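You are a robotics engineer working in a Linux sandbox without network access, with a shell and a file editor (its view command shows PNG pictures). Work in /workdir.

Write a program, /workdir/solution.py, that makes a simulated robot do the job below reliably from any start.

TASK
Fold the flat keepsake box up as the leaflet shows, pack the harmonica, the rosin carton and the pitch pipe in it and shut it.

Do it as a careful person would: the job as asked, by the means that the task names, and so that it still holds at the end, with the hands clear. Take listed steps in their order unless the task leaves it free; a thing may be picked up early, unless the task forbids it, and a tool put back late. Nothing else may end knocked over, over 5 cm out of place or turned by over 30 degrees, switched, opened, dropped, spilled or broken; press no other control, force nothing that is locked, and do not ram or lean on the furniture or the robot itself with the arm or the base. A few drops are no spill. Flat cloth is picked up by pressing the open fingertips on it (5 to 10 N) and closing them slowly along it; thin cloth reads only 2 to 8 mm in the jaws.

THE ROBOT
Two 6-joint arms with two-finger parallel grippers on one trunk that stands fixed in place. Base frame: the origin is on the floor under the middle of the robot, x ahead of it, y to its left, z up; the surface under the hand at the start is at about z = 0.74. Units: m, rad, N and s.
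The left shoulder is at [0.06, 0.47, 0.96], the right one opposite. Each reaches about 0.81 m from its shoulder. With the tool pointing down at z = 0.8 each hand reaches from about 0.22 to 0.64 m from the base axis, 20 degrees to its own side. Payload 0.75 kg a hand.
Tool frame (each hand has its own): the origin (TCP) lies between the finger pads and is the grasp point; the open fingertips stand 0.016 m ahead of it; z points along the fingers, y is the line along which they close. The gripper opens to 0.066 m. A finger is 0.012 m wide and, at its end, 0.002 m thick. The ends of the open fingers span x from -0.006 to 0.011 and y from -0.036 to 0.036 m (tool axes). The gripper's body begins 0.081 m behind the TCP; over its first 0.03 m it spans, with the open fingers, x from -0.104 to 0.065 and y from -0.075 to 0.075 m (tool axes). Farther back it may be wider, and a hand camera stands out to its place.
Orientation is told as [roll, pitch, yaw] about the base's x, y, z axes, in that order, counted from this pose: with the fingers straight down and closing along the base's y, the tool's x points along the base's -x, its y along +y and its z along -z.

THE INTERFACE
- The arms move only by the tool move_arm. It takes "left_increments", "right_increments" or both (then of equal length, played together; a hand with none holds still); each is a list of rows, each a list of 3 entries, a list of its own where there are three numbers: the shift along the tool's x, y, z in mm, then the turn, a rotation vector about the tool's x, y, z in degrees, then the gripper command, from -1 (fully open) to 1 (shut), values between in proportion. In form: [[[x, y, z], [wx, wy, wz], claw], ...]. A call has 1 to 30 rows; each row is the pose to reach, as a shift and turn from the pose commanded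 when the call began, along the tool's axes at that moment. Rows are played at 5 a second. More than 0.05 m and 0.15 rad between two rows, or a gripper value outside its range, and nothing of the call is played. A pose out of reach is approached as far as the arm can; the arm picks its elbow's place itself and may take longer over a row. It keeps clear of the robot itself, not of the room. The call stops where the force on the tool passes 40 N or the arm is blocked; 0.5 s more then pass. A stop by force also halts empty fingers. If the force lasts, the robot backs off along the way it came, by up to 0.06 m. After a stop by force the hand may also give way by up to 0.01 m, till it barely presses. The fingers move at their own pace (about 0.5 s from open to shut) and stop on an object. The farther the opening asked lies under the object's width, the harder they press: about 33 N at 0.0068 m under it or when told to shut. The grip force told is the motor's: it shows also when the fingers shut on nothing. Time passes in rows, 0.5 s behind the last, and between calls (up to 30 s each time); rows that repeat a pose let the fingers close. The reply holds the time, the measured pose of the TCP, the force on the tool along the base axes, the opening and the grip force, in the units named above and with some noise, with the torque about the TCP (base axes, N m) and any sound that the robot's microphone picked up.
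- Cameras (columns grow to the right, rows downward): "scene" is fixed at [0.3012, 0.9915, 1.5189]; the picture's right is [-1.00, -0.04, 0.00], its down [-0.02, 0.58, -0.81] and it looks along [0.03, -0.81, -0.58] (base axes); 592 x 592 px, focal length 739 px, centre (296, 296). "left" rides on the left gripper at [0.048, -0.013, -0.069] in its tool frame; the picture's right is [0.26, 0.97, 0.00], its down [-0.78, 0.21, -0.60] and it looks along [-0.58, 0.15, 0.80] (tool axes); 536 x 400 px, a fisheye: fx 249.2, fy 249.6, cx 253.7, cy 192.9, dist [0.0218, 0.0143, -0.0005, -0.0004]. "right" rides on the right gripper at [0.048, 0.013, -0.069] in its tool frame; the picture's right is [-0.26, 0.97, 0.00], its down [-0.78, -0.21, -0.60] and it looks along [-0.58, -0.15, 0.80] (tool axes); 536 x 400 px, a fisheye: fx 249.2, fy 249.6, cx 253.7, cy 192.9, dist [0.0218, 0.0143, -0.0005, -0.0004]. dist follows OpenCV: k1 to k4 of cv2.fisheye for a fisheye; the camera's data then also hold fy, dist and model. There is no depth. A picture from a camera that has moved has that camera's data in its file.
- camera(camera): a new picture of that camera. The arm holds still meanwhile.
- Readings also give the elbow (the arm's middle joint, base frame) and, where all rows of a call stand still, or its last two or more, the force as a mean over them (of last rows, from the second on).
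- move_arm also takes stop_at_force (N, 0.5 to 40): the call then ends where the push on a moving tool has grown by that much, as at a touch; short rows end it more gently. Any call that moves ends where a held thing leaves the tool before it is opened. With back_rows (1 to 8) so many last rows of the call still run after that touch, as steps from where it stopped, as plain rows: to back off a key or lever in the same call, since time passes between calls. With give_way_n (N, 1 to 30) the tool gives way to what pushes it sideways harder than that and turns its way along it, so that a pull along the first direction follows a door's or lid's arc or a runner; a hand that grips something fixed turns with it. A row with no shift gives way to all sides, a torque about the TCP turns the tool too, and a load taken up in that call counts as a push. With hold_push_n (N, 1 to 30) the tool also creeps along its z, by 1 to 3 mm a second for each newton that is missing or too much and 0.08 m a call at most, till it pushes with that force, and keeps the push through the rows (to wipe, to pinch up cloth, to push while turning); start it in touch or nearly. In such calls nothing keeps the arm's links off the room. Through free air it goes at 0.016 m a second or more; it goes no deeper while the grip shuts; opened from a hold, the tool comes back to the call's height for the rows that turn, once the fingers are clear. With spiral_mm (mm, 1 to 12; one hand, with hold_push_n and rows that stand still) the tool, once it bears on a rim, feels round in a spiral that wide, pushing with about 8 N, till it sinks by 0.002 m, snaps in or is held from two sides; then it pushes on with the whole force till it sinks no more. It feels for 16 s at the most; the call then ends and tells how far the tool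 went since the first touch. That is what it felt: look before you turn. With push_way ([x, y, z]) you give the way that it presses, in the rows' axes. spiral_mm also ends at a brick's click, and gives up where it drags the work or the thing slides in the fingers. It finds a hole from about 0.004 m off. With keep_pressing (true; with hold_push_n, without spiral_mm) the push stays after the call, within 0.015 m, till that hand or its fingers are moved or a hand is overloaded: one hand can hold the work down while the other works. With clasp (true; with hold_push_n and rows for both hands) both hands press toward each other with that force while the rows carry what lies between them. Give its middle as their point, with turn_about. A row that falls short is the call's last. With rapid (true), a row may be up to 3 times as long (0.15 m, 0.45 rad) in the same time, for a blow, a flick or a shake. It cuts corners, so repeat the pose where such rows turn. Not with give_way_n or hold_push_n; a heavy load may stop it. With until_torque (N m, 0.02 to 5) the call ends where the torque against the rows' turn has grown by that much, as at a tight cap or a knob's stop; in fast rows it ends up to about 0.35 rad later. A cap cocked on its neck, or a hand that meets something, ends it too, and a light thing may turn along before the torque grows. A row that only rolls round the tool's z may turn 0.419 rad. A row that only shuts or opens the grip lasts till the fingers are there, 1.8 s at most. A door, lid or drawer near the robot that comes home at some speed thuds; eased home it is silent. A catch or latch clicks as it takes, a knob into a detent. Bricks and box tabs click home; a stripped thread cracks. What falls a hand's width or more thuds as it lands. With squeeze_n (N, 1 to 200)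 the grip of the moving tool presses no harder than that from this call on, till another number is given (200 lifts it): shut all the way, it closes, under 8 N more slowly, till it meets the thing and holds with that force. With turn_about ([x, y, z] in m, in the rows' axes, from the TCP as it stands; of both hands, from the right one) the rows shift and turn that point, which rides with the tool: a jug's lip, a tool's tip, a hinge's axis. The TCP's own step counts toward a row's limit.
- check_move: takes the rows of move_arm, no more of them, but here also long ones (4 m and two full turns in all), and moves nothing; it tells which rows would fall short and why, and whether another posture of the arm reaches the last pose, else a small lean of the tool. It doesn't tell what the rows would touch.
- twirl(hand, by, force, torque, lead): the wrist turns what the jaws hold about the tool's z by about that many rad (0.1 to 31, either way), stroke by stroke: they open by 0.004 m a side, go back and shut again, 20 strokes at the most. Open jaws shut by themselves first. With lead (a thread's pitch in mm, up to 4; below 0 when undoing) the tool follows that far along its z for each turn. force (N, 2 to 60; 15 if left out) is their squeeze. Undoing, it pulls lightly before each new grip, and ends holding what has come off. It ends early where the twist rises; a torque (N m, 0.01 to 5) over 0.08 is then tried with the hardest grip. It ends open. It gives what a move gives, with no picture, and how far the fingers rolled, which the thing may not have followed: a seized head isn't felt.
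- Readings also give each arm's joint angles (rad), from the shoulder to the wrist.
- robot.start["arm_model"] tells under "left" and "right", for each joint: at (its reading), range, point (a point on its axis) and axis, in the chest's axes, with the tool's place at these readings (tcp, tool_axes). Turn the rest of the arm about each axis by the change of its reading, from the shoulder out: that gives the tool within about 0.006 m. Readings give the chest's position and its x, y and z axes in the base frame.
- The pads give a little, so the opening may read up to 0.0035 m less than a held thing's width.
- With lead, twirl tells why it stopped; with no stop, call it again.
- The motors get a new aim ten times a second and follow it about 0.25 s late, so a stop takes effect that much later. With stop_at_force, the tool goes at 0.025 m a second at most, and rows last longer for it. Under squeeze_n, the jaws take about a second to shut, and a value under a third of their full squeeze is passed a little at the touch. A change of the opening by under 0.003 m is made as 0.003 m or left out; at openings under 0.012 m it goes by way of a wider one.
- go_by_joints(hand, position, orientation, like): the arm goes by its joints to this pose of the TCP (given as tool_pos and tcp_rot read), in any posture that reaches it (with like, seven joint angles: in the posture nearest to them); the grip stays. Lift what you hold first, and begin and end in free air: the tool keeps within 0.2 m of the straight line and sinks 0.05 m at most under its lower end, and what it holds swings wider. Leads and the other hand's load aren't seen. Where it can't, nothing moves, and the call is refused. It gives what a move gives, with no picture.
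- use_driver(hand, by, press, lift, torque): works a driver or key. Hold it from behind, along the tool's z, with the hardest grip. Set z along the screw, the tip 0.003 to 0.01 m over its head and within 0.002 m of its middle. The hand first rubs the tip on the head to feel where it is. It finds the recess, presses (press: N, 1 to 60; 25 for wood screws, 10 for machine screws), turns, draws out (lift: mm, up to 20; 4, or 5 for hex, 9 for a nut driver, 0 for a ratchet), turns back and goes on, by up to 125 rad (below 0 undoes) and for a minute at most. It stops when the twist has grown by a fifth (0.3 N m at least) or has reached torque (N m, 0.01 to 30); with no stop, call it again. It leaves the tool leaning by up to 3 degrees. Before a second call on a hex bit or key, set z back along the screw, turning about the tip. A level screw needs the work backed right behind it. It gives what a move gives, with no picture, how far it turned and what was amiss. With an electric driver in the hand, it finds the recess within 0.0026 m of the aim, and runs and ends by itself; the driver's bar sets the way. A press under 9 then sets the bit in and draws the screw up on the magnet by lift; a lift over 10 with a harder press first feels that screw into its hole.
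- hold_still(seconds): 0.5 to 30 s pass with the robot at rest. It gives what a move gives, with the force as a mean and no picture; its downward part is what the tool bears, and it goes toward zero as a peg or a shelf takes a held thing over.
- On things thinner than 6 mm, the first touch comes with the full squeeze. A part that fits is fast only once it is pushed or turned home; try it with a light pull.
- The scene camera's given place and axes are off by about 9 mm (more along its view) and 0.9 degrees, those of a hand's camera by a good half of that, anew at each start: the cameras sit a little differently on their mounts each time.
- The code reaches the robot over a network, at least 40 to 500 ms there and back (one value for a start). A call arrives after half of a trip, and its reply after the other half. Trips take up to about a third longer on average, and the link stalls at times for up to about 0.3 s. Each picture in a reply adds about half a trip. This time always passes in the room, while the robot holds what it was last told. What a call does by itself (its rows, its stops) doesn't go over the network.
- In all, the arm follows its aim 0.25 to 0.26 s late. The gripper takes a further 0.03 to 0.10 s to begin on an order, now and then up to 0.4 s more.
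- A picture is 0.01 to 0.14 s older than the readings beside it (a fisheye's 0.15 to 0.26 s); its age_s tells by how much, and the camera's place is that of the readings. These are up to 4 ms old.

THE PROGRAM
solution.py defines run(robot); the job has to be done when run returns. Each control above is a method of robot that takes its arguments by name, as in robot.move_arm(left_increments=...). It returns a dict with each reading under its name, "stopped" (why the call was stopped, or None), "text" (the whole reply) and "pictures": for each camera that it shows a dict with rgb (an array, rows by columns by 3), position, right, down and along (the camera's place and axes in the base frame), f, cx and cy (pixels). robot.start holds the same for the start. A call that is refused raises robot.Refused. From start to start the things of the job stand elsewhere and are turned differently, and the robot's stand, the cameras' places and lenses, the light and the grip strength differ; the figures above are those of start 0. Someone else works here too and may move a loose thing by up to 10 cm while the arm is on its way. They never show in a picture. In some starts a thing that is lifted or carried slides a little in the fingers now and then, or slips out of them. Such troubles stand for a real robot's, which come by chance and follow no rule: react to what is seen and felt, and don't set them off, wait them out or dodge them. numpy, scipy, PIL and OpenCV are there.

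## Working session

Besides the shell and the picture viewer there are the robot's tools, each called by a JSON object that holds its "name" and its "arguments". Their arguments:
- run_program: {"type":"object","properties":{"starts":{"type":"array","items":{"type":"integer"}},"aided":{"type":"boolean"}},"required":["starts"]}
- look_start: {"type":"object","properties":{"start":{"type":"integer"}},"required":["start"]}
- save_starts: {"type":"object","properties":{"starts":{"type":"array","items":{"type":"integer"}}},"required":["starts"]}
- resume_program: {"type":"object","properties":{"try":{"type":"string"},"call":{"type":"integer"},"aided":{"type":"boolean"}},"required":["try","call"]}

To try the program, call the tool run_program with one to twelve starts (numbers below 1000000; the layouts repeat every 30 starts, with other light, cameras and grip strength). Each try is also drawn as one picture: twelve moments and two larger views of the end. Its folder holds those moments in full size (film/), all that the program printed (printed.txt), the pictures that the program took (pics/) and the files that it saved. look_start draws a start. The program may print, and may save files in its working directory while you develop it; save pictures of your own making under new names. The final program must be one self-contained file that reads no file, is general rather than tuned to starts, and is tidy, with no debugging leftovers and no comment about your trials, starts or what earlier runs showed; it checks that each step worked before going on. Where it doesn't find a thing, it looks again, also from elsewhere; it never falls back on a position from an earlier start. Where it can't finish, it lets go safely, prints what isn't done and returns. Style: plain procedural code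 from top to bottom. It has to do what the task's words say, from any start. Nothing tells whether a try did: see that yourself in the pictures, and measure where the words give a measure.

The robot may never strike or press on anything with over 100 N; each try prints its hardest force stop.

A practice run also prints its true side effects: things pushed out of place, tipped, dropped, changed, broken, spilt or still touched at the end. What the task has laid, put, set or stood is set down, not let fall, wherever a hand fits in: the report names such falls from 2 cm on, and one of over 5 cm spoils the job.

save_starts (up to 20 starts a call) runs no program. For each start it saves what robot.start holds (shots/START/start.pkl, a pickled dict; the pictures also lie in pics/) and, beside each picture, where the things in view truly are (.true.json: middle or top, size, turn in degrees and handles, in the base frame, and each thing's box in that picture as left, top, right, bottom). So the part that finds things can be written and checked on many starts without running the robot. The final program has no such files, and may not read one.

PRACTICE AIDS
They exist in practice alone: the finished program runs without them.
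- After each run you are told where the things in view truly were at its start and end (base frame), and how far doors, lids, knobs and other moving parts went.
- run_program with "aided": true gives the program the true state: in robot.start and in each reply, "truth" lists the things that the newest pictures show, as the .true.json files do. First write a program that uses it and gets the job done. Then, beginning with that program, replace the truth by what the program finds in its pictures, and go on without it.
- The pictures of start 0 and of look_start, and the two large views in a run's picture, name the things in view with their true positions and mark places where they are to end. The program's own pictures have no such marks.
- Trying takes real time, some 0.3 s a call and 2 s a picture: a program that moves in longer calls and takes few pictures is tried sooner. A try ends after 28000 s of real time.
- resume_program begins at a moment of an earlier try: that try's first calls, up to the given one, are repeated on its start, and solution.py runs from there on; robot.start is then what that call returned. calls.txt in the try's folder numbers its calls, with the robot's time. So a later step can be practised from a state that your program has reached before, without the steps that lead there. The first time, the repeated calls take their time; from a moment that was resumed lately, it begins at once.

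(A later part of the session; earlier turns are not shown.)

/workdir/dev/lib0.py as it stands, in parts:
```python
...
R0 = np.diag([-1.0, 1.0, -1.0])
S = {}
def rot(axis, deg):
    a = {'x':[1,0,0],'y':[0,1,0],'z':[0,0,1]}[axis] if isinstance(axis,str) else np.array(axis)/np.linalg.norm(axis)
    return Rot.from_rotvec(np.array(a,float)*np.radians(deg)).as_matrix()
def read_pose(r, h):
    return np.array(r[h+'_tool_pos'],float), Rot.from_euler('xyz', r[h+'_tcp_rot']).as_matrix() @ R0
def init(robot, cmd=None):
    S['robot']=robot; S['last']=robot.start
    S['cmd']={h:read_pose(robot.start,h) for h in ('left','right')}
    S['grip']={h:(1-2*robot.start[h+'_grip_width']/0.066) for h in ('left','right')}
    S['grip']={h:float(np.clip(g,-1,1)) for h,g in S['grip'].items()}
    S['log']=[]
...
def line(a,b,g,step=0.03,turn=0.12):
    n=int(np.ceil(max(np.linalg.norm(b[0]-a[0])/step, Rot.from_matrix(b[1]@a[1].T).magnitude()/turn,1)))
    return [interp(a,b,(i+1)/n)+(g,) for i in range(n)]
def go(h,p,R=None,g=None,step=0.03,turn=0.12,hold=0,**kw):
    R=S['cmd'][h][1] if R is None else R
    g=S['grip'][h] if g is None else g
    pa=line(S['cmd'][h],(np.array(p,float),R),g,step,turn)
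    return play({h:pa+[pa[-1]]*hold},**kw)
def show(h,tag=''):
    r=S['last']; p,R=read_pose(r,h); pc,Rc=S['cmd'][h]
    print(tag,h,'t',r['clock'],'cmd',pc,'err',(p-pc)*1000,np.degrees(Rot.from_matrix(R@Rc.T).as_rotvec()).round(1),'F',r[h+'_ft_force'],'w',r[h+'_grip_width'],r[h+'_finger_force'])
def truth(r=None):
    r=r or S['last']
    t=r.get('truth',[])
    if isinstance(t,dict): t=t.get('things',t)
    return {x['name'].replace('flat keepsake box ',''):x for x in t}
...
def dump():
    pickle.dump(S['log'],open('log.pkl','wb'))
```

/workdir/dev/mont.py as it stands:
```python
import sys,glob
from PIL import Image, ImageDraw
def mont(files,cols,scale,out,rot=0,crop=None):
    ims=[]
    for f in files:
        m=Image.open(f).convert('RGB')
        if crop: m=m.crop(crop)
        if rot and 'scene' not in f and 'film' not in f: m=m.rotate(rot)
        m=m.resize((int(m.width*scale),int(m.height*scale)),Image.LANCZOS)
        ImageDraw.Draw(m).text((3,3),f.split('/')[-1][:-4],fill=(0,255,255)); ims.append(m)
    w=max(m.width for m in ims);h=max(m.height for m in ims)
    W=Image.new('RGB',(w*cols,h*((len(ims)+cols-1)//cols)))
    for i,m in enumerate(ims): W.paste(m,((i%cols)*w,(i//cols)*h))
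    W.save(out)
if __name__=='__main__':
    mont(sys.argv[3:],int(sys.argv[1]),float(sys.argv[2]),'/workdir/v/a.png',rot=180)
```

View /workdir/v/a.png

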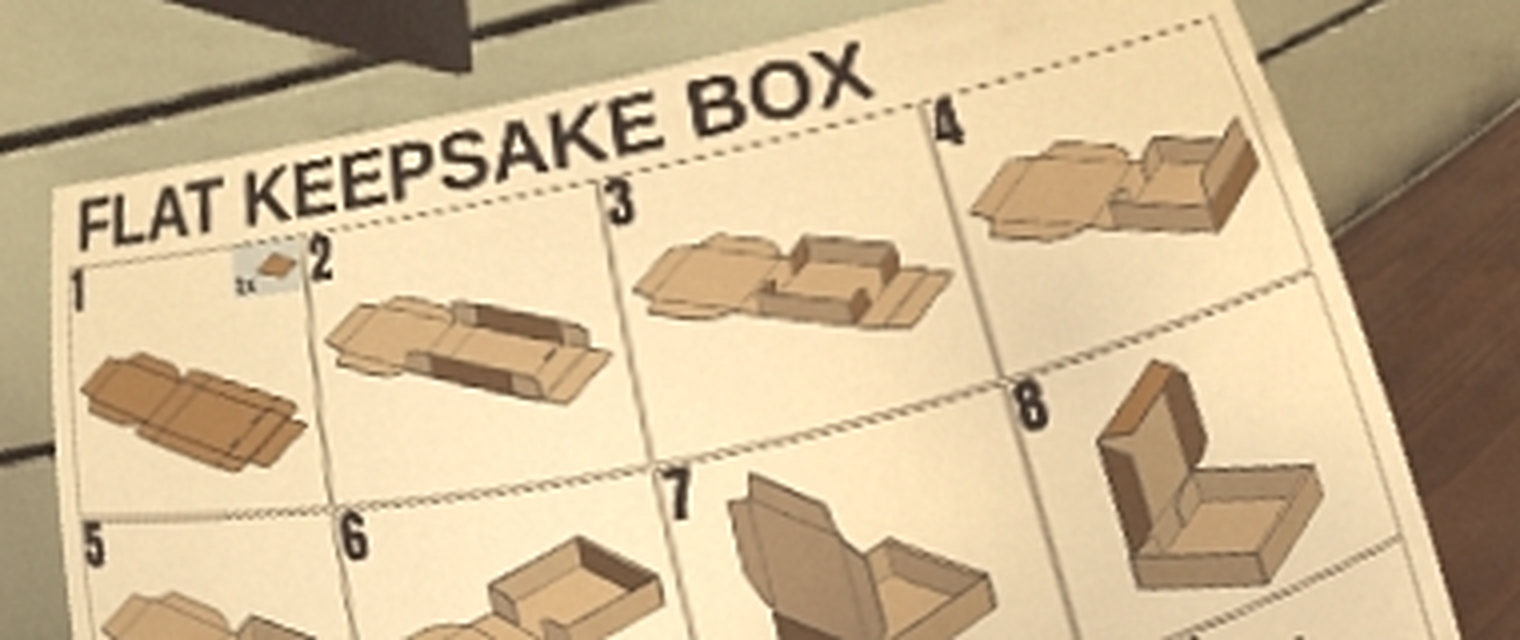

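```bash
cd /workdir; python3 -c "
import pickle
L=pickle.load(open('runs/004_start0/log.pkl','rb'))
print(list(L[0]))
for r in L: p=r['pictures']['right']; print(p['position'],p['along'],p['age_s'])
print({t['name']:t for t in L[-1]['truth']}.get('flat keepsake box lid flap'))
"
cat > dev/rect.py <<'EOF'
import numpy as np, cv2
def project(pic,P):
    d=P-pic['position']; x=d@pic['right']; y=d@pic['down']; z=d@pic['along']
    if pic.get('model')=='fisheye':
        r=np.hypot(x,y)+1e-12; th=np.arctan2(r,z); k=pic['dist']; t2=th*th
        td=th*(1+t2*(k[0]+t2*(k[1]+t2*(k[2]+t2*k[3]))))
        return np.stack([pic['cx']+pic['f']*td*x/r,pic['cy']+pic['fy']*td*y/r],-1)
    return np.stack([pic['cx']+pic['f']*x/z,pic['cy']+pic['f']*y/z],-1)
def rect(pic,c,yaw,xr,yr,res,z=0.743):
    xs=np.arange(xr[0],xr[1],res); ys=np.arange(yr[0],yr[1],res)
    X,Y=np.meshgrid(xs,ys,indexing='ij'); a=np.radians(yaw)
    P=np.stack([c[0]+X*np.cos(a)-Y*np.sin(a),c[1]+X*np.sin(a)+Y*np.cos(a),0*X+z],-1)
    uv=project(pic,P).astype(np.float32)
    return cv2.remap(pic['rgb'],uv[...,0],uv[...,1],cv2.INTER_CUBIC)
EOF
python3 -c "
import pickle,sys; sys.path.insert(0,'dev')
from rect import *
from PIL import Image
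L=pickle.load(open('runs/004_start0/log.pkl','rb'))
ims=[rect(r['pictures']['right'],[0.373,-0.141],159,(-0.17,0.17),(-0.24,0.41),0.0008) for r in L[6:10]]
Image.fromarray(np.vstack([np.hstack(ims[:2]),np.hstack(ims[2:])])).save('v/a.png')
"
```

```text
['stopped', 'text', 'taken', 'truth', 'pictures']
[ 0.4134 -0.0378  1.0634] [ 0.7756 -0.2587 -0.5756] 0.171
[ 0.4027 -0.1658  1.0611] [ 0.7716 -0.265  -0.5782] 0.184
[ 0.3889 -0.2965  1.07  ] [ 0.7719 -0.2591 -0.5805] 0.188
[ 0.3423 -0.0334  1.0142] [ 0.7797 -0.254  -0.5723] 0.188
[ 0.3308 -0.1609  1.0142] [ 0.7739 -0.2639 -0.5757] 0.158
[ 0.3177 -0.2902  1.0211] [ 0.7758 -0.2586 -0.5756] 0.165
[ 0.2241 -0.0952  1.1455] [-0.1185 -0.2045 -0.9716] 0.157
[ 0.2326 -0.2747  1.1561] [-0.1326 -0.2028 -0.9702] 0.179
[ 0.1894 -0.434   1.153 ] [-0.1268 -0.1951 -0.9726] 0.182
[ 0.1663 -0.5559  1.1367] [-0.126  -0.1876 -0.9741] 0.161
[ 0.205  -0.4823  1.168 ] [-0.1294 -0.1926 -0.9727] 0.173
{'name': 'flat keepsake box lid flap', 'centre': [0.25, -0.47, 0.741], 'handles': [[0.245, -0.483, 0.741]], 'moves': 'turns', 'axis': [-0.94, 0.35, 0.0], 'pivot': [0.257, -0.451, 0.741], 'now': 0.0, 'shut_open': [90.0, 0.0]}
```

View /workdir/v/a.png

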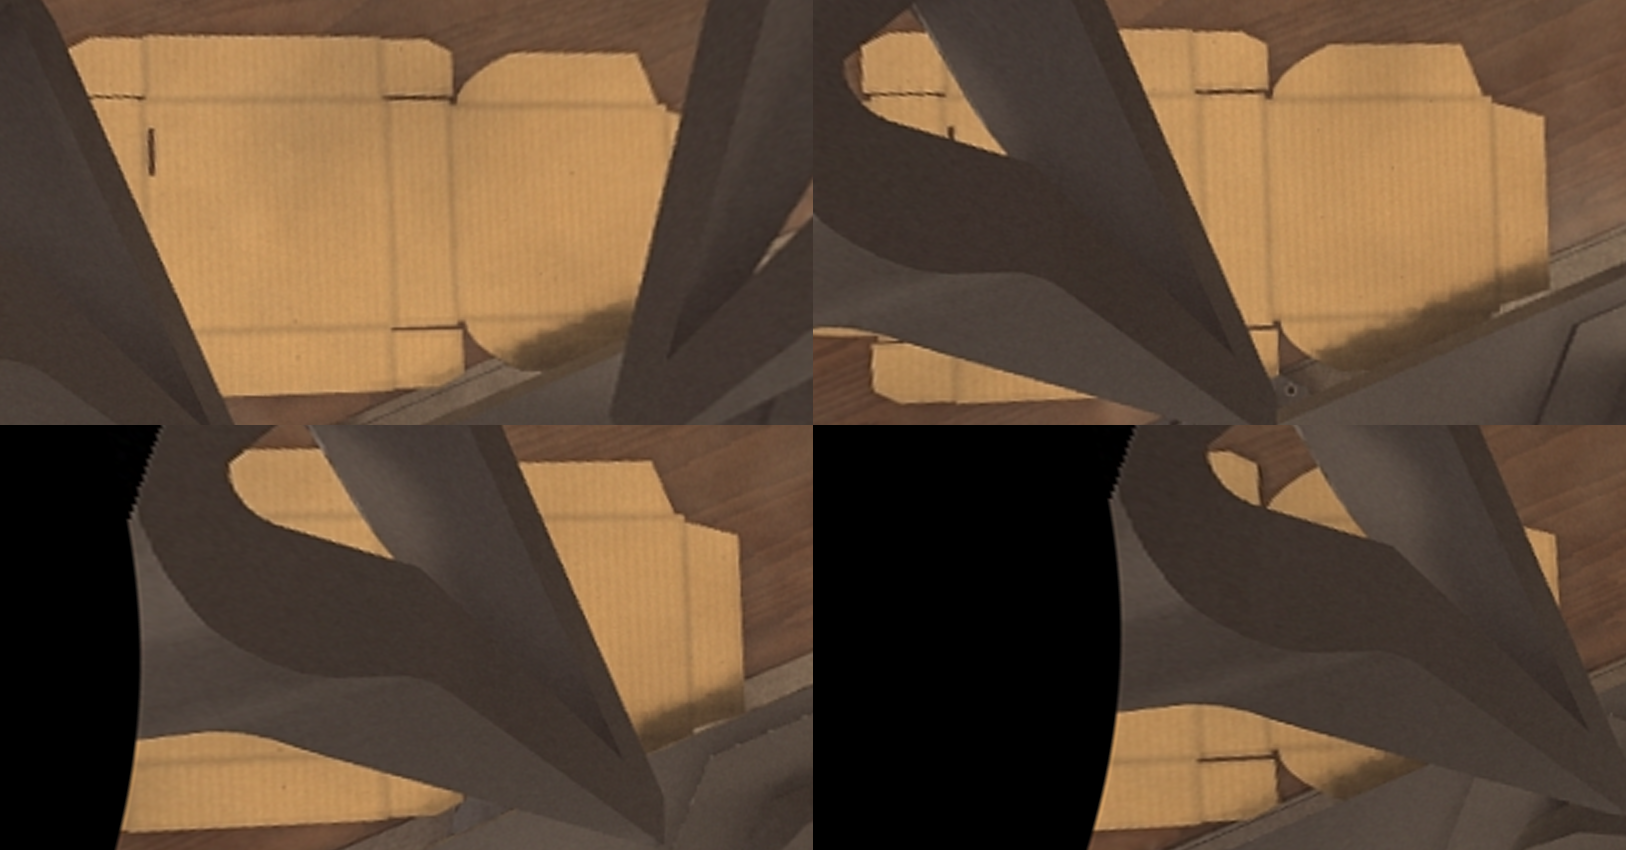

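```bash
cd /workdir; python3 dev/mont.py 6 0.56 $(for i in $(seq 0 29); do echo shots/$i/pics/000_right.png; done)
```

```text
(no output)
```

View /workdir/v/a.png

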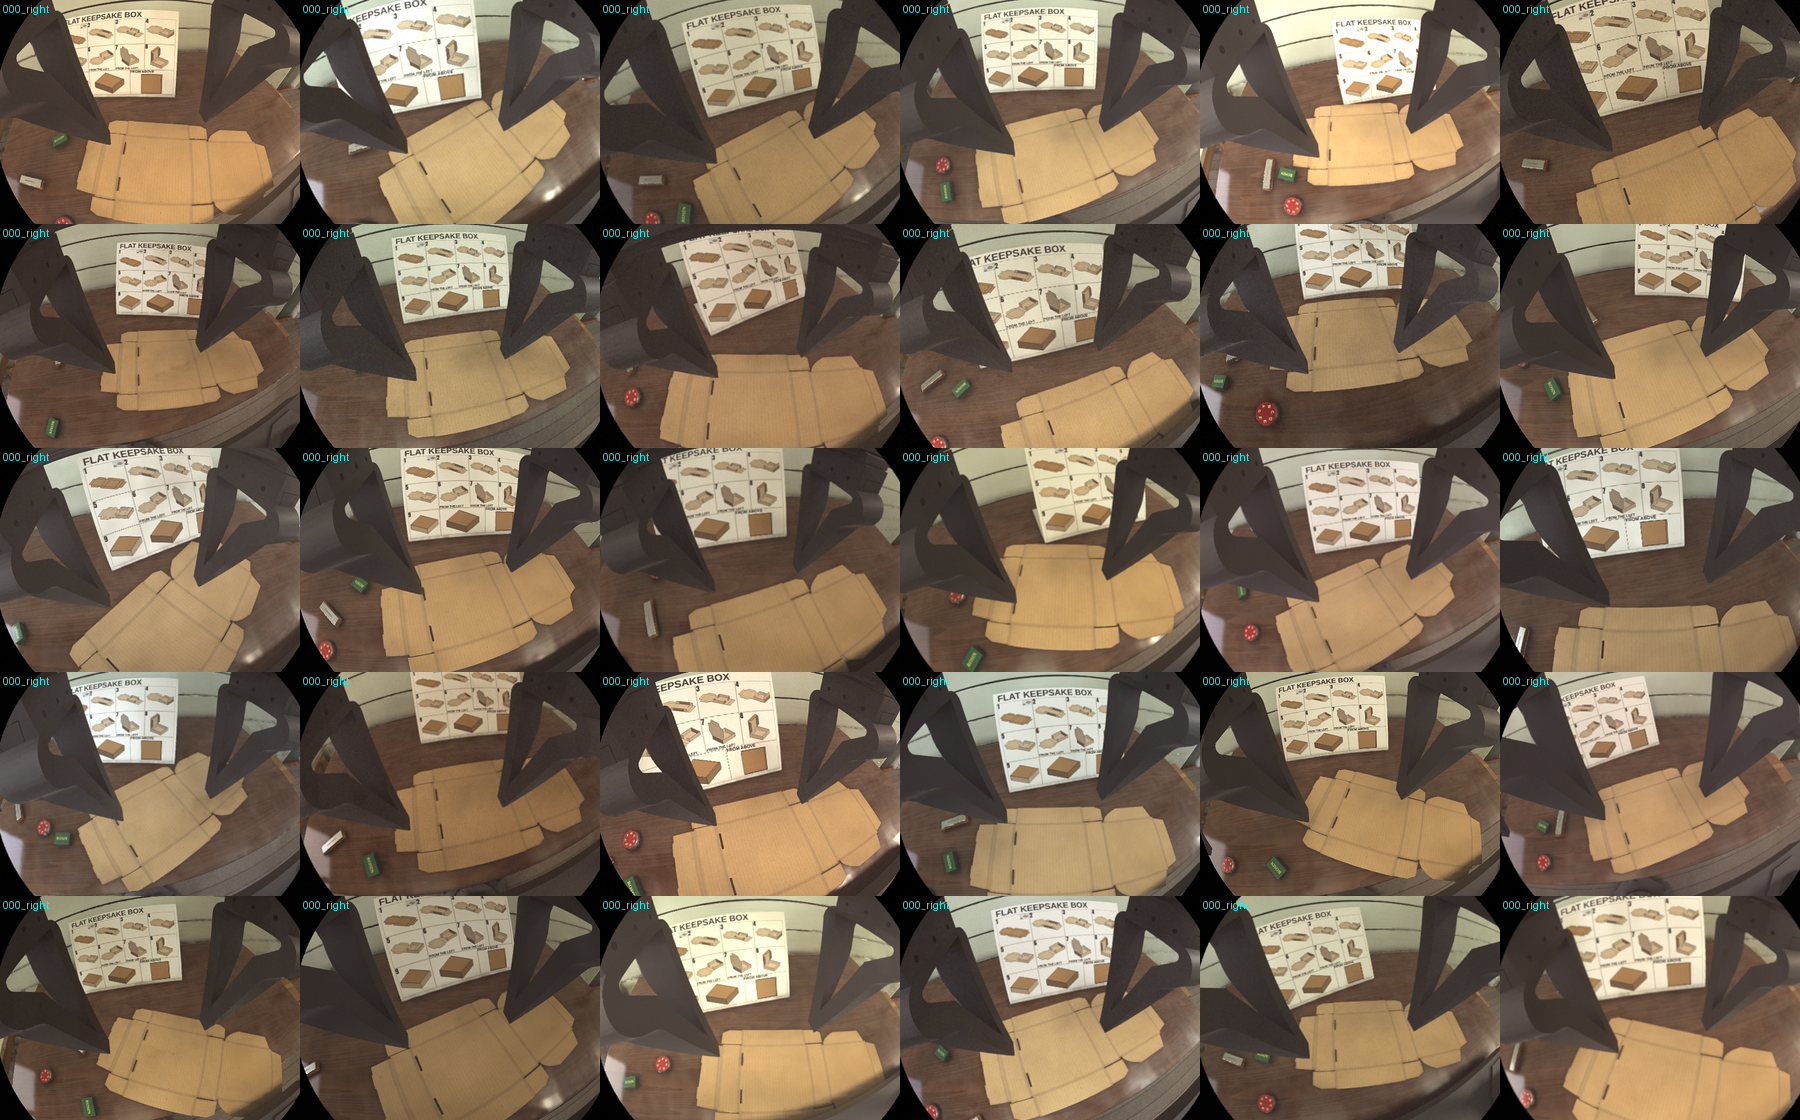

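```bash
cd /workdir; cat > dev/outline.py <<'EOF'
import pickle,sys,json; sys.path.insert(0,'dev')
from rect import *
from PIL import Image
from scipy.spatial.transform import Rotation as Rot
from scipy.ndimage import map_coordinates
from scipy.optimize import least_squares
np.set_printoptions(suppress=True,precision=2,linewidth=200)
half=np.array([(0.088,-0.2048),(0.088,-0.149),(0.093,-0.151),(0.132,-0.151),(0.141,-0.136),(0.141,-0.094),(0.143,-0.093),(0.143,0.093),(0.141,0.094),(0.141,0.135),(0.132,0.150),(0.093,0.150),(0.09,0.151),(0.108,0.162),(0.12,0.178),(0.127,0.195),(0.127,0.305),(0.087,0.324),(0.087,0.331),(0.081,0.333),(0.072,0.371)])
poly=np.vstack([half,half[::-1]*[-1,1]])
pts=[];nrm=[]
for a,b in zip(poly,np.roll(poly,-1,0)):
    L=np.linalg.norm(b-a)
    if L<0.035: continue
    for t in np.arange(0.006,L-0.005,0.004): pts.append(a+(b-a)*t/L); nrm.append([(b-a)[1]/L,-(b-a)[0]/L])
pts=np.array(pts);nrm=np.array(nrm)
def moved(pic,x):
    R=Rot.from_rotvec(x[3:]).as_matrix(); q=dict(pic); q['position']=pic['position']+x[:3]
    for k in ('right','down','along'): q[k]=R@pic[k]
    return q
def fit(pic,c,yaw):
    a=np.radians(yaw); R=np.array([[np.cos(a),-np.sin(a)],[np.sin(a),np.cos(a)]])
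    P=np.c_[pts@R.T+c[:2],np.full(len(pts),0.742)]; N=np.c_[nrm@R.T,np.zeros(len(pts))]; T=np.cross([0,0,1],N)
    im=cv2.GaussianBlur(pic['rgb'].astype(np.float32),(0,0),0.8); F=im[...,0]+im[...,1]
    thr=np.percentile(F,85)
    x=np.zeros(6)
    for w in (30,20,10,5,3,3):
        q=moved(pic,x); uv=project(q,P); t=project(q,P+T*1e-3)-uv; t/=np.linalg.norm(t,axis=1)[:,None]
        n=np.c_[t[:,1],-t[:,0]]; n*=np.sign(((project(q,P+N*1e-3)-uv)*n).sum(1))[:,None]
        s=np.arange(-w-3,w+3.01,0.25); U=uv[:,None]+s[None,:,None]*n[:,None]
        v=map_coordinates(F,[U[...,1],U[...,0]],order=1,mode='nearest')
        g=v[:,:-8]-v[:,8:]; g=g[:,8:-8]; s2=s[12:-12]; k=g.argmax(1); i=np.arange(len(k))
        out=v[i,np.minimum(k+24,v.shape[1]-1)]
        ok=(g[i,k]>30)&(uv[:,0]>5)&(uv[:,0]<530)&(uv[:,1]>5)&(uv[:,1]<395)&(out>0.27*thr)
        m=uv+s2[k][:,None]*n
        f=lambda x: np.r_[((project(moved(pic,x),P[ok])-m[ok])*n[ok]).sum(1),x[:3]/0.02,x[3:]/0.1]
        x=least_squares(f,x,loss='cauchy',f_scale=max(w/6,0.5)).x
    return x,np.median(np.abs(f(x))),ok.sum()
acc=[]
for i in range(30):
    d=pickle.load(open(f'shots/{i}/start.pkl','rb')); th={t['name']:t for c in ('scene','right') for t in json.load(open(f'shots/{i}/pics/000_{c}.true.json'))['things']}
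    b=th['flat keepsake box']; pic=d['pictures']['right']
    x,e,n=fit(pic,np.array(b['centre']),b['yaw']); print(i,x[:3]*1000,np.degrees(x[3:]),round(e,2),n)
    if e<0.6:
        im=rect(moved(pic,x),b['centre'],b['yaw'],(-0.16,0.16),(-0.22,0.39),0.0004,0.742).astype(np.float32)
        im*=200/np.percentile(im[...,0],75); im[im[...,0]<70]=np.nan; acc.append(im.astype(np.float16))
acc=np.array(acc); out=np.zeros(acc.shape[1:],np.float32)
for r in range(0,800,100): out[r:r+100]=np.nanmedian(acc[:,r:r+100].astype(np.float32),0)
out=np.clip(np.nan_to_num(out),0,255).astype(np.uint8); np.save('dev/avg.npy',out)
for v in np.arange(-0.2,0.39,0.05): cv2.putText(out,'%d'%round(v*1000),(int((v+0.22)/0.0004),12),0,0.4,(0,255,255)); cv2.line(out,(int((v+0.22)/0.0004),0),(int((v+0.22)/0.0004),25),(0,255,255))
for a in poly: cv2.circle(out,(int((a[1]+0.22)/0.0004),int((a[0]+0.16)/0.0004)),2,(0,0,255),-1)
Image.fromarray(out).save('v/a.png')
EOF
python3 dev/outline.py 2>/dev/null
```

```text
0 [-3.02  2.4  -8.88] [-1.41 -0.33 -3.08] 0.36 230
1 [11.19 -9.97  2.76] [ 2.37  3.67 -3.57] 0.25 219
2 [ 4.57  6.35 -0.74] [ 4.91 -0.85 -1.71] 0.27 210
3 [-1.19 -2.66 -0.41] [-0.98  0.06  2.1 ] 0.27 264
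4 [-3.45  4.35 -6.26] [ 0.83 -1.34  0.9 ] 0.28 261
5 [ 4.03 -1.39 -0.41] [ 2.2   1.9  -2.23] 0.24 223
6 [-7.27  1.07 -2.32] [-2.09 -2.23 -0.88] 0.26 286
7 [-2.08  1.8  -1.11] [-1.97 -1.94  1.  ] 0.26 275
8 [-2.42 -1.95  7.72] [-0.91 -2.01 -0.89] 0.39 201
9 [-4.49  6.07 -4.75] [-1.4  -3.07 -1.74] 0.28 188
10 [-6.13 -5.75 -4.04] [-0.33 -1.08  2.9 ] 0.26 251
11 [ 0.4  -5.53  1.72] [-0.48  0.27  3.18] 0.25 242
12 [6.22 1.09 0.19] [-1.19 -0.74 -0.45] 0.26 181
13 [-3.35 -0.42 -1.29] [-1.09  0.43  3.24] 0.32 267
14 [-1.95 -4.18  6.89] [-0.54  1.79  2.42] 0.25 214
15 [-3.38  4.13  1.19] [ 2.71  1.26 -3.21] 0.25 256
16 [-0.43  2.38 -3.04] [ 0.94 -0.53  1.67] 0.32 243
17 [ 8.7   2.66 -9.17] [-0.49 -0.9  -2.81] 0.26 173
18 [-4.99 -4.85 -0.09] [1.46 0.53 1.14] 0.25 273
19 [ -0.65 -12.53   1.77] [3.44 1.92 2.81] 0.27 270
20 [6.19 4.8  3.02] [-3.52 -0.55 -1.51] 0.24 216
21 [-1.59 -0.91 -5.62] [-1.14 -1.7  -1.41] 0.28 231
22 [-5.33 -2.46 -3.17] [ 1.02 -0.07  0.73] 0.28 269
23 [ -0.2  -10.4   -6.48] [1.05 2.68 1.95] 0.26 276
24 [-7.45 -1.84 -2.64] [ 3.97 -0.4  -0.23] 0.26 264
25 [ 1.4  -4.16 -8.58] [0.8  0.48 1.3 ] 0.25 216
26 [-156.09  112.64 -131.11] [-13.48 -26.94  -3.75] 0.65 223
27 [0.33 2.54 1.8 ] [ 1.2   0.18 -4.69] 0.26 259
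28 [ 10.99  -5.38 -15.66] [-2.   -0.94 -3.28] 0.27 281
29 [-15.1   16.47   1.37] [ 0.61 -1.39 -2.  ] 0.49 183
```

View /workdir/v/a.png

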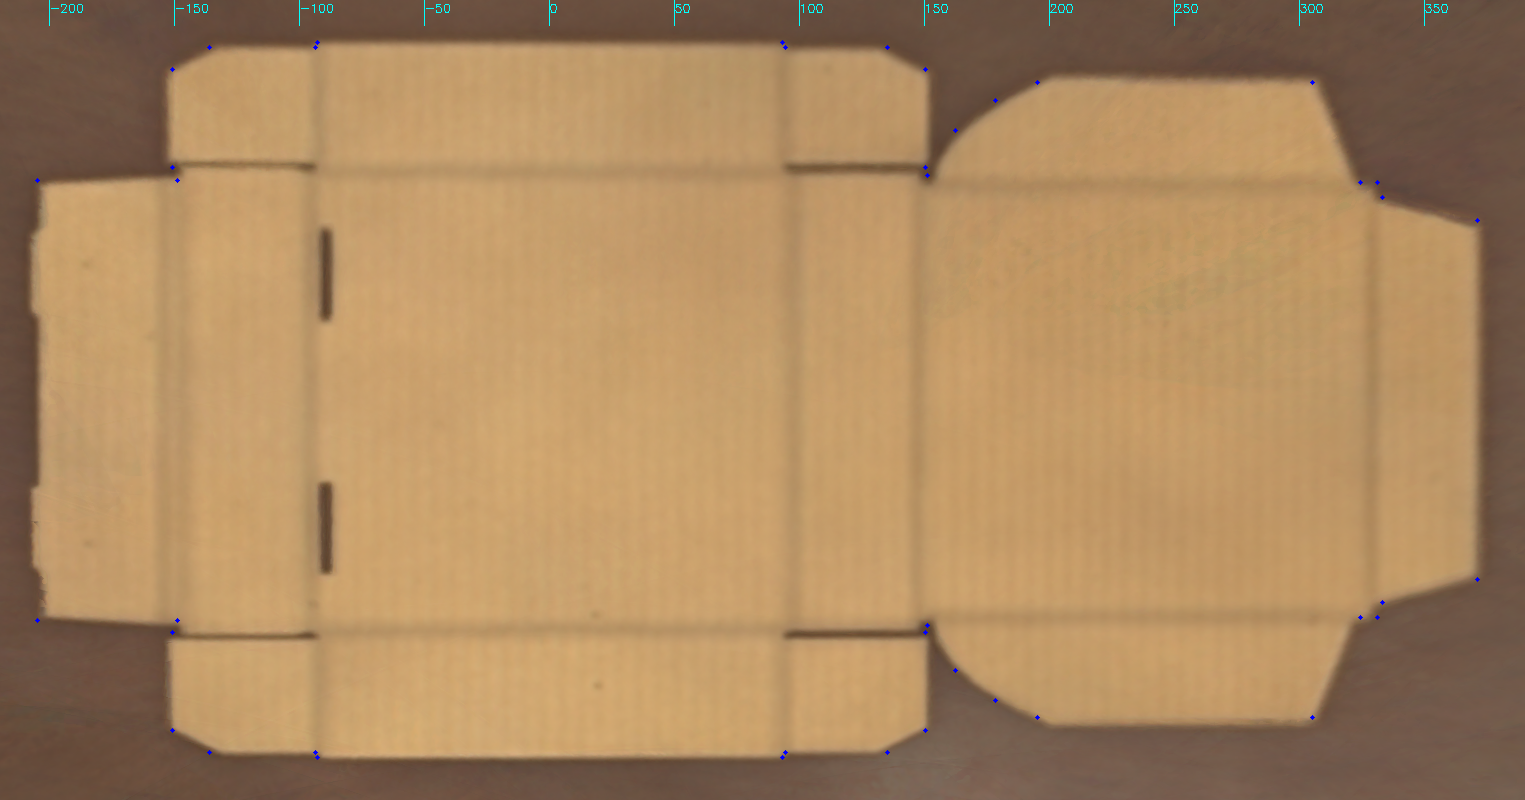

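```bash
cd /workdir; cat > dev/lib1.py <<'EOF'
from scipy.ndimage import map_coordinates
from scipy.optimize import least_squares
def project(pic,P):
    d=P-pic['position']; x=d@pic['right']; y=d@pic['down']; z=d@pic['along']
    if pic.get('model')=='fisheye':
        r=np.hypot(x,y)+1e-12; th=np.arctan2(r,z); k=pic['dist']; t2=th*th
        td=th*(1+t2*(k[0]+t2*(k[1]+t2*(k[2]+t2*k[3]))))
        return np.stack([pic['cx']+pic['f']*td*x/r,pic['cy']+pic['fy']*td*y/r],-1)
    return np.stack([pic['cx']+pic['f']*x/z,pic['cy']+pic['f']*y/z],-1)
half=np.array([(0.0864,-0.2036),(0.0895,-0.149),(0.0945,-0.1525),(0.132,-0.1525),(0.141,-0.135),(0.141,-0.094),(0.143,-0.093),(0.143,0.093),(0.141,0.094),(0.141,0.135),(0.132,0.152),(0.093,0.152),(0.089,0.154),(0.108,0.165),(0.12,0.18),(0.1295,0.2),(0.1295,0.307),(0.087,0.3225),(0.087,0.33),(0.08,0.332),(0.0695,0.372)])
poly=-np.vstack([half,half[::-1]*[-1,1]])
pts=[];nrm=[]
for a,b in zip(poly,np.roll(poly,-1,0)):
    L=np.linalg.norm(b-a)
    if L<0.035: continue
    for t in np.arange(0.006,L-0.005,0.004): pts.append(a+(b-a)*t/L); nrm.append([(b-a)[1]/L,-(b-a)[0]/L])
pts=np.array(pts);nrm=np.array(nrm)
pts[(pts[:,1]>0.2)&(abs(pts[:,0])>0.034)&(abs(pts[:,0])<0.0676),1]+=0.004
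def moved(pic,x):
    R=Rot.from_rotvec(x[3:]).as_matrix(); q=dict(pic); q['position']=pic['position']+x[:3]
    for k in ('right','down','along'): q[k]=R@pic[k]
    return q
def fitflat(pic,c,yaw,x=None,ws=(25,15,10,5,3,3)):
    a=np.radians(yaw); R=np.array([[np.cos(a),-np.sin(a)],[np.sin(a),np.cos(a)]])
    P=np.c_[pts@R.T+c[:2],np.full(len(pts),0.742)]; N=np.c_[nrm@R.T,np.zeros(len(pts))]; T=np.cross([0,0,1],N)
    im=cv2.GaussianBlur(pic['rgb'].astype(np.float32),(0,0),0.8); F=im[...,0]+im[...,1]
    thr=np.percentile(F,85)
    x=np.zeros(6) if x is None else x
    for w in ws:
        q=moved(pic,x); uv=project(q,P); t=project(q,P+T*1e-3)-uv; t/=np.linalg.norm(t,axis=1)[:,None]
        n=np.c_[t[:,1],-t[:,0]]; n*=np.sign(((project(q,P+N*1e-3)-uv)*n).sum(1))[:,None]
        s=np.arange(-w-3,w+3.01,0.25); U=uv[:,None]+s[None,:,None]*n[:,None]
        v=map_coordinates(F,[U[...,1],U[...,0]],order=1,mode='nearest')
        g=v[:,:-8]-v[:,8:]; g=g[:,8:-8]; s2=s[12:-12]; k=g.argmax(1); i=np.arange(len(k))
        j=np.minimum(k+24,v.shape[1]-1); Uo=U[i,j]
        col=np.stack([map_coordinates(im[...,c],[Uo[:,1],Uo[:,0]],order=1,mode='nearest') for c in range(3)],1)
        ok=(g[i,k]>30)&(uv[:,0]>5)&(uv[:,0]<530)&(uv[:,1]>5)&(uv[:,1]<395)&(v[i,j]>0.27*thr)
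        m=uv+s2[k][:,None]*n
        f=lambda x: np.r_[((project(moved(pic,x),P[ok])-m[ok])*n[ok]).sum(1),x[:3]/0.015,x[3:]/0.06]
        x=least_squares(f,x,loss='cauchy',f_scale=max(w/6,0.5)).x
    return x,np.median(np.abs(f(x))),ok.sum()
def angles(r):
    t=truth(r); b=t.get('flat keepsake box',{})
    return ' '.join('%s=%.0f'%(''.join(w[0] for w in k.split()) if ' ' in k else k,v['now']) for k,v in sorted(t.items()) if 'now' in v)+' box %s %s tilt %s'%(b.get('centre'),b.get('yaw'),b.get('tilt'))
def snap(c):
    r=S['robot'].camera(camera=c); r['reading']=S['last']; S['log'].append(r); return r
def lean(az,tilt,yaw):
    """tool whose top leans toward azimuth az by tilt, turned by yaw"""
    return rot([-np.sin(np.radians(az)),np.cos(np.radians(az)),0],tilt)@rot('z',yaw)@R0
EOF
cat > dev/e2.py <<'EOF'
def run(robot):
    init(robot)
    b=truth()['flat keepsake box']; c=np.array(b['centre']); th=b['yaw']-180; c[2]=0.74
    B=lambda u,v,z: c+rot('z',th)@[u,v,z]
    # varied views, for the error model
    for h,sg in (('right',-1),('left',1)):
        p0=S['cmd'][h]
        if h=='right': go('left',[0.3,0.35,1.0],R0)
        else: go('right',[0.3,-0.35,1.0],R0)
        for (u,v,z,az,tl,yw) in [(0,0,0.2,90,15,0),(0,0,0.1,90,15,0),(0,0,0.05,90,15,0),(0,0.05,0.08,90,0,-40),(0,0.05,0.08,90,0,-90),(0.08,0.05,0.08,110,30,-90),(-0.08,0.05,0.08,110,45,-90),(0,0,0.08,110,30,-130),(0,0.1,0.08,110,10,-150),(0,0.1,0.08,110,10,-60),(0,0.08,0.08,110,10,30),(0,0,0.1,90,15,0)]:
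            go(h,B(u,sg*v+0.03*(h=='left'),z),lean(sg*az,tl,sg*yw),hold=1); r=snap(h)
            x,e,n=fitflat(r['pictures'][h],c,th)
            p,R=read_pose(S['last'],h); cp=r['pictures'][h]['position']
            dt=cp+x[:3]+Rot.from_rotvec(x[3:]).apply(p-cp)-p
            print(h,(u,v,z,az,tl,yw),'tcp err',(dt*1000).round(1),'tool',(R.T@dt*1000).round(1),'rot',np.degrees(x[3:]).round(1),'tool',(R.T@np.degrees(x[3:])).round(1),round(e,2),n,'lag',((p-S['cmd'][h][0])*1000).round(1))
        # stiffness
        go(h,B(0,sg*0.05,0.04),lean(sg*110,15,0),g=1,hold=2); snap(h); show(h)
        for z in (0.025,0.02,0.015,0.01,0.005,0,-0.005,-0.01,0.0,0.01,0.02):
            go(h,B(0,sg*0.05,z),hold=1); show(h,z)
        go(h,B(0,sg*0.05,0.2))
    dump()
EOF
cat dev/lib0.py dev/lib1.py dev/e2.py > solution.py
```

```text
(no output)
```

{"name": "run_program", "arguments": {"starts": [19], "aided": true}}

```text
start 19: the program ran to its end; ended at 103 s after 78 calls; force stops 0; side effects: none; picture: runs/005_start19/film.png
truly, at the start (base frame, m): flat keepsake box middle [0.386, -0.026, 0.741], turned 179.0 degrees; harmonica middle [0.341, 0.387, 0.749], turned -59.0 degrees; flat keepsake box inside top [0.386, -0.027, 0.743], turned 179.0 degrees; rosin carton middle [0.276, 0.246, 0.749], turned -162.0 degrees; pitch pipe middle [0.443, 0.278, 0.748], turned 76.0 degrees; flat keepsake box right side middle [0.269, -0.023, 0.741], turned to 0.0 degrees (shut 90.0, open 0.0); flat keepsake box right front ear middle [0.272, 0.1, 0.741], turned to -0.0 degrees (shut 90.0, open 0.0); flat keepsake box front wall middle [0.389, 0.097, 0.741], turned to -0.0 degrees (shut 90.0, open 0.0); flat keepsake box wall top middle [0.39, 0.125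, 0.741], turned to -0.0 degrees (shut 90.0, open 0.0); flat keepsake box inner wall middle [0.39, 0.154, 0.741], turned to 0.0 degrees (shut 90.0, open 0.0); flat keepsake box right back ear middle [0.266, -0.144, 0.741], turned to 0.0 degrees (shut 90.0, open 0.0); flat keepsake box back wall middle [0.383, -0.148, 0.741], turned to -0.0 degrees (shut 90.0, open 0.0); flat keepsake box left side middle [0.503, -0.029, 0.741], turned to 0.0 degrees (shut 90.0, open 0.0); flat keepsake box left front ear middle [0.506, 0.094, 0.741], turned to -0.0 degrees (shut 90.0, open 0.0); flat keepsake box left back ear middle [0.5, -0.15, 0.741], turned to 0.0 degrees (shut 90.0, open 0.0); flat keepsake box right lid wing middle [0.272, -0.265, 0.741], turned to 0.0 degrees (shut 90.0, open 0.0)
truly, at the end (base frame, m): flat keepsake box middle [0.389, -0.028, 0.742], turned 179.0 degrees; harmonica middle [0.341, 0.387, 0.749], turned -59.0 degrees; flat keepsake box inside top [0.389, -0.03, 0.743], turned 179.0 degrees; rosin carton middle [0.276, 0.246, 0.749], turned -162.0 degrees; pitch pipe middle [0.443, 0.278, 0.748], turned 76.0 degrees; flat keepsake box front wall middle [0.391, 0.094, 0.742], turned to 0.0 degrees (shut 90.0, open 0.0); flat keepsake box wall top middle [0.391, 0.123, 0.742], turned to -0.0 degrees (shut 90.0, open 0.0); flat keepsake box inner wall middle [0.392, 0.152, 0.742], turned to -0.0 degrees (shut 90.0, open 0.0); flat keepsake box left side middle [0.506, -0.03, 0.742], turned to 0.0 degrees (shut 90.0, open 0.0); flat keepsake box right side middle [0.272, -0.026, 0.742], turned to 0.0 degrees (shut 90.0, open 0.0); flat keepsake box left front ear middle [0.508, 0.093, 0.742], turned to 0.0 degrees (shut 90.0, open 0.0); flat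 keepsake box right front ear middle [0.274, 0.097, 0.742], turned to 0.0 degrees (shut 90.0, open 0.0); flat keepsake box back wall middle [0.387, -0.15, 0.741], turned to -0.0 degrees (shut 90.0, open 0.0); flat keepsake box right lid wing middle [0.278, -0.269, 0.742], turned to 0.0 degrees (shut 90.0, open 0.0); flat keepsake box lid flap middle [0.383, -0.38, 0.741], turned to 0.0 degrees (shut 90.0, open 0.0); flat keepsake box left back ear middle [0.504, -0.152, 0.742], turned to 0.0 degrees (shut 90.0, open 0.0)
truly, parts that move: flat keepsake box right side turns from 90 (shut) to 0 (open) degrees: 0 at the start, 0 to 0 on the way, 0 at the end; flat keepsake box right front ear turns from 90 (shut) to 0 (open) degrees: -0 at the start, -0 to -0 on the way, 0 at the end; flat keepsake box front wall turns from 90 (shut) to 0 (open) degrees: -0 at the start, -0 to -0 on the way, 0 at the end; flat keepsake box wall top turns from 90 (shut) to 0 (open) degrees: -0 at the start, -0 to -0 on the way, -0 at the end; flat keepsake box inner wall turns from 90 (shut) to 0 (open) degrees: 0 at the start, 0 to 0 on the way, -0 at the end; flat keepsake box right back ear turns from 90 (shut) to 0 (open) degrees: 0 at the start, 0 to 0 on the way, 0 at the end; flat keepsake box back wall turns from 90 (shut) to 0 (open) degrees: -0 at the start, -0 to -0 on the way, -0 at the end; flat keepsake box left side turns from 90 (shut) to 0 (open) degrees: 0 at the start, 0 to 0 on the way, 0 at the end
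7   6.8  16.3] rot [-6.3 -1.2  5.2] tool [-3.6 -5.5 -5.1] 0.24 116 lag [  0.6   3.2 -12.5]
left (-0.08, 0.05, 0.08, 110, 45, -90) tcp err [-56.3 145.7  11.2] tool [  98.   -39.1 -115.8] rot [-4.3 -0.9  6.7] tool [-5.4 -2.6 -5.3] 0.28 197 lag [  2.5   1.9 -10.7]
left (0, 0, 0.08, 110, 30, -130) tcp err [-25.3 100.1  -2. ] tool [ 54.1 -73.3 -48.7] rot [-8.5 -4.7  1.4] tool [-9.3 -3.  -0.6] 0.55 158 lag [-0.4  2.8 -2.3]
left (0, 0.1, 0.08, 110, 10, -150) tcp err [-2.6  5.6 10.6] tool [  0.4  -4.5 -11.4] rot [-4.   3.7  7.1] tool [-1.8 -4.1 -7.8] 0.25 196 lag [ -0.1   2.7 -10.4]
left (0, 0.1, 0.08, 110, 10, -60) tcp err [-2.8  0.3 12. ] tool [ -0.1  -2.6 -12. ] rot [-3.2  3.3  7.2] tool [ 3.4 -1.4 -7.7] 0.24 168 lag [ -1.2   4.4 -10. ]
left (0, 0.08, 0.08, 110, 10, 30) tcp err [ 3.1 -0.1 11.7] tool [ -2.4  -3.6 -11.4] rot [-2.7  4.4  7.1] tool [ 0.4  3.9 -7.8] 0.21 110 lag [ 1.3  3.2 -0.8]
left (0, 0, 0.1, 90, 15, 0) tcp err [ 2.8 -0.9 13.8] tool [ -2.9  -4.2 -13.2] rot [-2.7  4.6  5.9] tool [ 2.7  3.  -6.9] 0.23 148 lag [ 1.9  2.3 -3.2]
 left t 88.5 cmd [0.3869 0.024  0.78  ] err [3.0274 2.2076 2.1   ] [ 0.2 -0.1  0.2] F [0.9, -2.0, 3.9] w 0.0 23.5
0.025 left t 90.0 cmd [0.3869 0.024  0.765 ] err [3.2274 2.6076 2.3   ] [ 0.4 -0.2  0.1] F [-0.8, 1.1, 5.0] w 0.0 23.6
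0.02 left t 91.1 cmd [0.3869 0.024  0.76  ] err [2.8274 3.2076 0.1   ] [ 0.6 -0.1  0.1] F [-4.1, 3.7, 4.1] w 0.0 23.9
0.015 left t 92.2 cmd [0.3869 0.024  0.755 ] err [ 2.5274  3.6076 -0.3   ] [ 0.7 -0.   0.1] F [-6.5, 8.5, 4.5] w 0.0 23.2
0.01 left t 93.4 cmd [0.3869 0.024  0.75  ] err [3.5274 2.4076 4.1   ] [ 0.4 -0.3 -0. ] F [-7.4, 9.6, 11.0] w 0.0 23.8
0.005 left t 94.5 cmd [0.3869 0.024  0.745 ] err [4.3274 1.0076 9.3   ] [ 0.2 -0.6  0.1] F [-6.5, 10.1, 14.3] w 0.0 24.2
0 left t 95.6 cmd [0.3869 0.024  0.74  ] err [ 5.4274 -0.5924 14.4   ] [-0.3 -0.9  0.1] F [-8.1, 10.4, 19.8] w 0.0 23.6
-0.005 left t 96.7 cmd [0.3869 0.024  0.735 ] err [ 7.2274 -3.2924 19.2   ] [-0.7 -1.2  0.1] F [-8.8, 12.5, 22.8] w 0.0 23.6
-0.01 left t 97.8 cmd [0.3869 0.024  0.73  ] err [ 8.6274 -5.2924 24.2   ] [-1.3 -1.5  0.2] F [-10.9, 14.8, 27.3] w 0.0 23.9
0.0 left t 98.9 cmd [0.3869 0.024  0.74  ] err [ 8.5274 -5.2924 14.2   ] [-1.3 -1.5  0.2] F [-3.8, 4.7, 12.5] w 0.0 23.9
0.01 left t 100.0 cmd [0.3869 0.024  0.75  ] err [ 7.0274 -3.4924  4.2   ] [-0.5 -0.9  0.5] F [3.9, -3.4, 3.9] w 0.0 24.0
0.02 left t 101.1 cmd [0.3869 0.024  0.76  ] err [ 4.5274  0.0076 -5.8   ] [ 0.4 -0.2  0.3] F [8.1, -10.6, -3.0] w 0.0 23.5
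```

```bash
cd /workdir; head -31 runs/005_start19/printed.txt | cut -c1-190; python3 dev/mont.py 6 0.56 $(ls runs/005_start19/pics/*.png | sed -n 4,27p)
```

```text
right (0, 0, 0.2, 90, 15, 0) tcp err [5.5 0.3 4.3] tool [-5.5  1.4 -4.2] rot [3.2 1.4 0.7] tool [-3.2  1.6 -0.4] 0.23 120 lag [ 0.8  0.2 -9.1]
right (0, 0, 0.1, 90, 15, 0) tcp err [2.3 1.7 2.8] tool [-2.3  2.4 -2.2] rot [ 2.8 -0.2 -0.6] tool [-2.8 -0.4  0.5] 0.17 108 lag [1.5 1.  7.6]
right (0, 0, 0.05, 90, 15, 0) tcp err [ 25.   19.5 -11.3] tool [-24.8  15.8  16.3] rot [ 3.4 -0.1  0.2] tool [-3.4 -0.  -0.1] 0.23 71 lag [2.7 2.9 7.1]
right (0, 0.05, 0.08, 90, 0, -40) tcp err [3.8 0.9 1.8] tool [-3.5 -1.8 -1.9] rot [3.6 1.7 0.1] tool [-3.9 -0.9 -0.2] 0.23 97 lag [-1.3 -0.3 -9.5]
right (0, 0.05, 0.08, 90, 0, -90) tcp err [3.  2.5 1.5] tool [-2.5 -3.  -1.6] rot [3.7 2.1 0.5] tool [-2.1 -3.7 -0.6] 0.14 93 lag [-2.1 -2.  -8.8]
right (0.08, 0.05, 0.08, 110, 30, -90) tcp err [-43.9 -32.3 -41.3] tool [46.3 48.3 13.9] rot [ 10.1 -39.9  11.4] tool [ 30.2 -13.4 -27. ] 0.15 79 lag [-1.2  0.7 -6.9]
right (-0.08, 0.05, 0.08, 110, 45, -90) tcp err [ 19.2 -76.9   3.2] tool [ 56.9 -26.3 -48.6] rot [2.  1.2 3.6] tool [-3.1 -2.7 -1.3] 0.27 120 lag [ 0.7  0.1 -4. ]
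right (0, 0, 0.08, 110, 30, -130) tcp err [-6.2  3.2 11.7] tool [-9.4 -2.2 -9.6] rot [ 0.1 -1.4 -4. ] tool [2.  2.4 2.8] 0.4 71 lag [-2.1  1.7  2.7]
right (0, 0.1, 0.08, 110, 10, -150) tcp err [-20.2 -35.3   3.6] tool [ -0.1  39.4 -10.4] rot [ 3.4 -4.8  0.4] tool [ 5.3  2.3 -1. ] 0.28 123 lag [-1.5  2.4 -6.4]
right (0, 0.1, 0.08, 110, 10, -60) tcp err [6.4 0.2 3.1] tool [-3.9 -5.3 -2.7] rot [ 3.3  0.7 -0.4] tool [-2.2 -2.5  0.6] 0.23 124 lag [-2.8  0.5 -6.4]
right (0, 0.08, 0.08, 110, 10, 30) tcp err [ 2.9 -4.7  2.2] tool [-4.7 -2.2 -2.8] rot [ 3.2  0.4 -0.2] tool [-2.6  1.8  0.5] 0.22 126 lag [-1.1  0.4  4. ]
right (0, 0, 0.1, 90, 15, 0) tcp err [2.4 2.8 2.9] tool [-2.3  3.5 -2. ] rot [ 2.6 -0.2 -0.8] tool [-2.6 -0.4  0.7] 0.24 106 lag [ 0.1 -1.2  2.7]
 right t 35.7 cmd [ 0.3851 -0.076   0.78  ] err [-3.7274  0.2924 -7.5   ] [-0.4  1.3  0.1] F [8.5, 10.7, -7.0] w 0.0 24.9
0.025 right t 37.2 cmd [ 0.3851 -0.076   0.765 ] err [-0.3274  3.7924  6.9   ] [0.6 0.1 0.2] F [-1.3, -0.1, 4.4] w 0.0 24.3
0.02 right t 38.3 cmd [ 0.3851 -0.076   0.76  ] err [-0.6274  3.2924  6.4   ] [0.5 0.1 0.4] F [-3.0, -2.7, 3.9] w 0.0 25.0
0.015 right t 39.4 cmd [ 0.3851 -0.076   0.755 ] err [-0.7274  3.1924  5.7   ] [0.6 0.1 0.2] F [-2.1, -2.0, 4.8] w 0.0 25.2
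0.01 right t 40.5 cmd [ 0.3851 -0.076   0.75  ] err [-1.2274  2.8924  5.7   ] [0.5 0.3 0.4] F [-3.0, -3.1, 4.9] w 0.0 25.0
0.005 right t 41.7 cmd [ 0.3851 -0.076   0.745 ] err [-0.4274  3.7924 10.6   ] [0.8 0.1 0.3] F [-3.7, -5.2, 10.1] w 0.0 25.0
0 right t 42.8 cmd [ 0.3851 -0.076   0.74  ] err [ 0.8726  5.2924 15.1   ] [ 1.2 -0.1  0.2] F [-8.3, -9.6, 18.4] w 0.0 25.2
-0.005 right t 43.9 cmd [ 0.3851 -0.076   0.735 ] err [ 2.4726  7.4924 20.2   ] [ 1.7 -0.4  0.1] F [-9.9, -12.2, 24.1] w 0.0 24.9
-0.01 right t 45.0 cmd [ 0.3851 -0.076   0.73  ] err [ 3.7726  9.2924 25.1   ] [ 2.1 -0.8  0.1] F [-10.6, -12.7, 27.9] w 0.0 25.1
0.0 right t 46.1 cmd [ 0.3851 -0.076   0.74  ] err [ 3.6726  9.2924 15.1   ] [ 1.9 -0.7 -0.1] F [-3.7, -3.4, 8.8] w 0.0 24.8
0.01 right t 47.3 cmd [ 0.3851 -0.076   0.75  ] err [2.0726 6.3924 5.5   ] [ 1.3 -0.2  0.1] F [3.4, 4.8, 0.3] w 0.0 25.6
0.02 right t 48.4 cmd [ 0.3851 -0.076   0.76  ] err [-1.3274  2.0924 -4.3   ] [0.1 0.7 0.4] F [7.5, 9.4, -6.9] w 0.0 25.1
left (0, 0, 0.2, 90, 15, 0) tcp err [ 0.7 -2.1 15.1] tool [ -0.7  -5.7 -14.2] rot [-2.8  4.9  4.4] tool [ 2.8  3.7 -5.5] 0.23 182 lag [ 0.9  3.8 -1.7]
left (0, 0, 0.1, 90, 15, 0) tcp err [ 2.9 -1.  14.2] tool [ -3.1  -4.5 -13.5] rot [-2.7  4.7  5.8] tool [ 2.6  3.  -6.8] 0.23 153 lag [3.4 2.  2.4]
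left (0, 0, 0.05, 90, 15, 0) tcp err [33.7 -4.5  0.8] tool [-33.7  -4.5   0.7] rot [ 1.6  7.9 12.1] tool [ -1.8   4.7 -13.7] 0.23 62 lag [4.4 0.8 2.2]
left (0, 0.05, 0.08, 90, 0, -40) tcp err [-1.3 -7.5 14.5] tool [ -3.5  -6.5 -14.6] rot [-2.1  5.1  7.4] tool [ 5.   2.7 -7.3] 0.24 109 lag [  0.6   4.3 -13.1]
left (0, 0.05, 0.08, 90, 0, -90) tcp err [-5.1 -1.  10.9] tool [ -0.7  -5.2 -10.9] rot [-3.4  3.7  6.3] tool [ 3.9 -3.4 -6.2] 0.24 180 lag [  1.4   4.6 -12. ]
left (0.08, 0.05, 0.08, 110, 30, -90) tcp err [  8.8 -20.1  -6.8] tool [-14.7   6.8  16.3] rot [-6.3 -1.2  5.2] tool [-3.6 -5.5 -5.1] 0.24 116 lag [  0.6   3.2 -12.5]
left (-0.08, 0.05, 0.08, 110, 45, -90) tcp err [-56.3 145.7  11.2] tool [  98.   -39.1 -115.8] rot [-4.3 -0.9  6.7] tool [-5.4 -2.6 -5.3] 0.28 197 lag [  2.5   1.9 -10.7]
```

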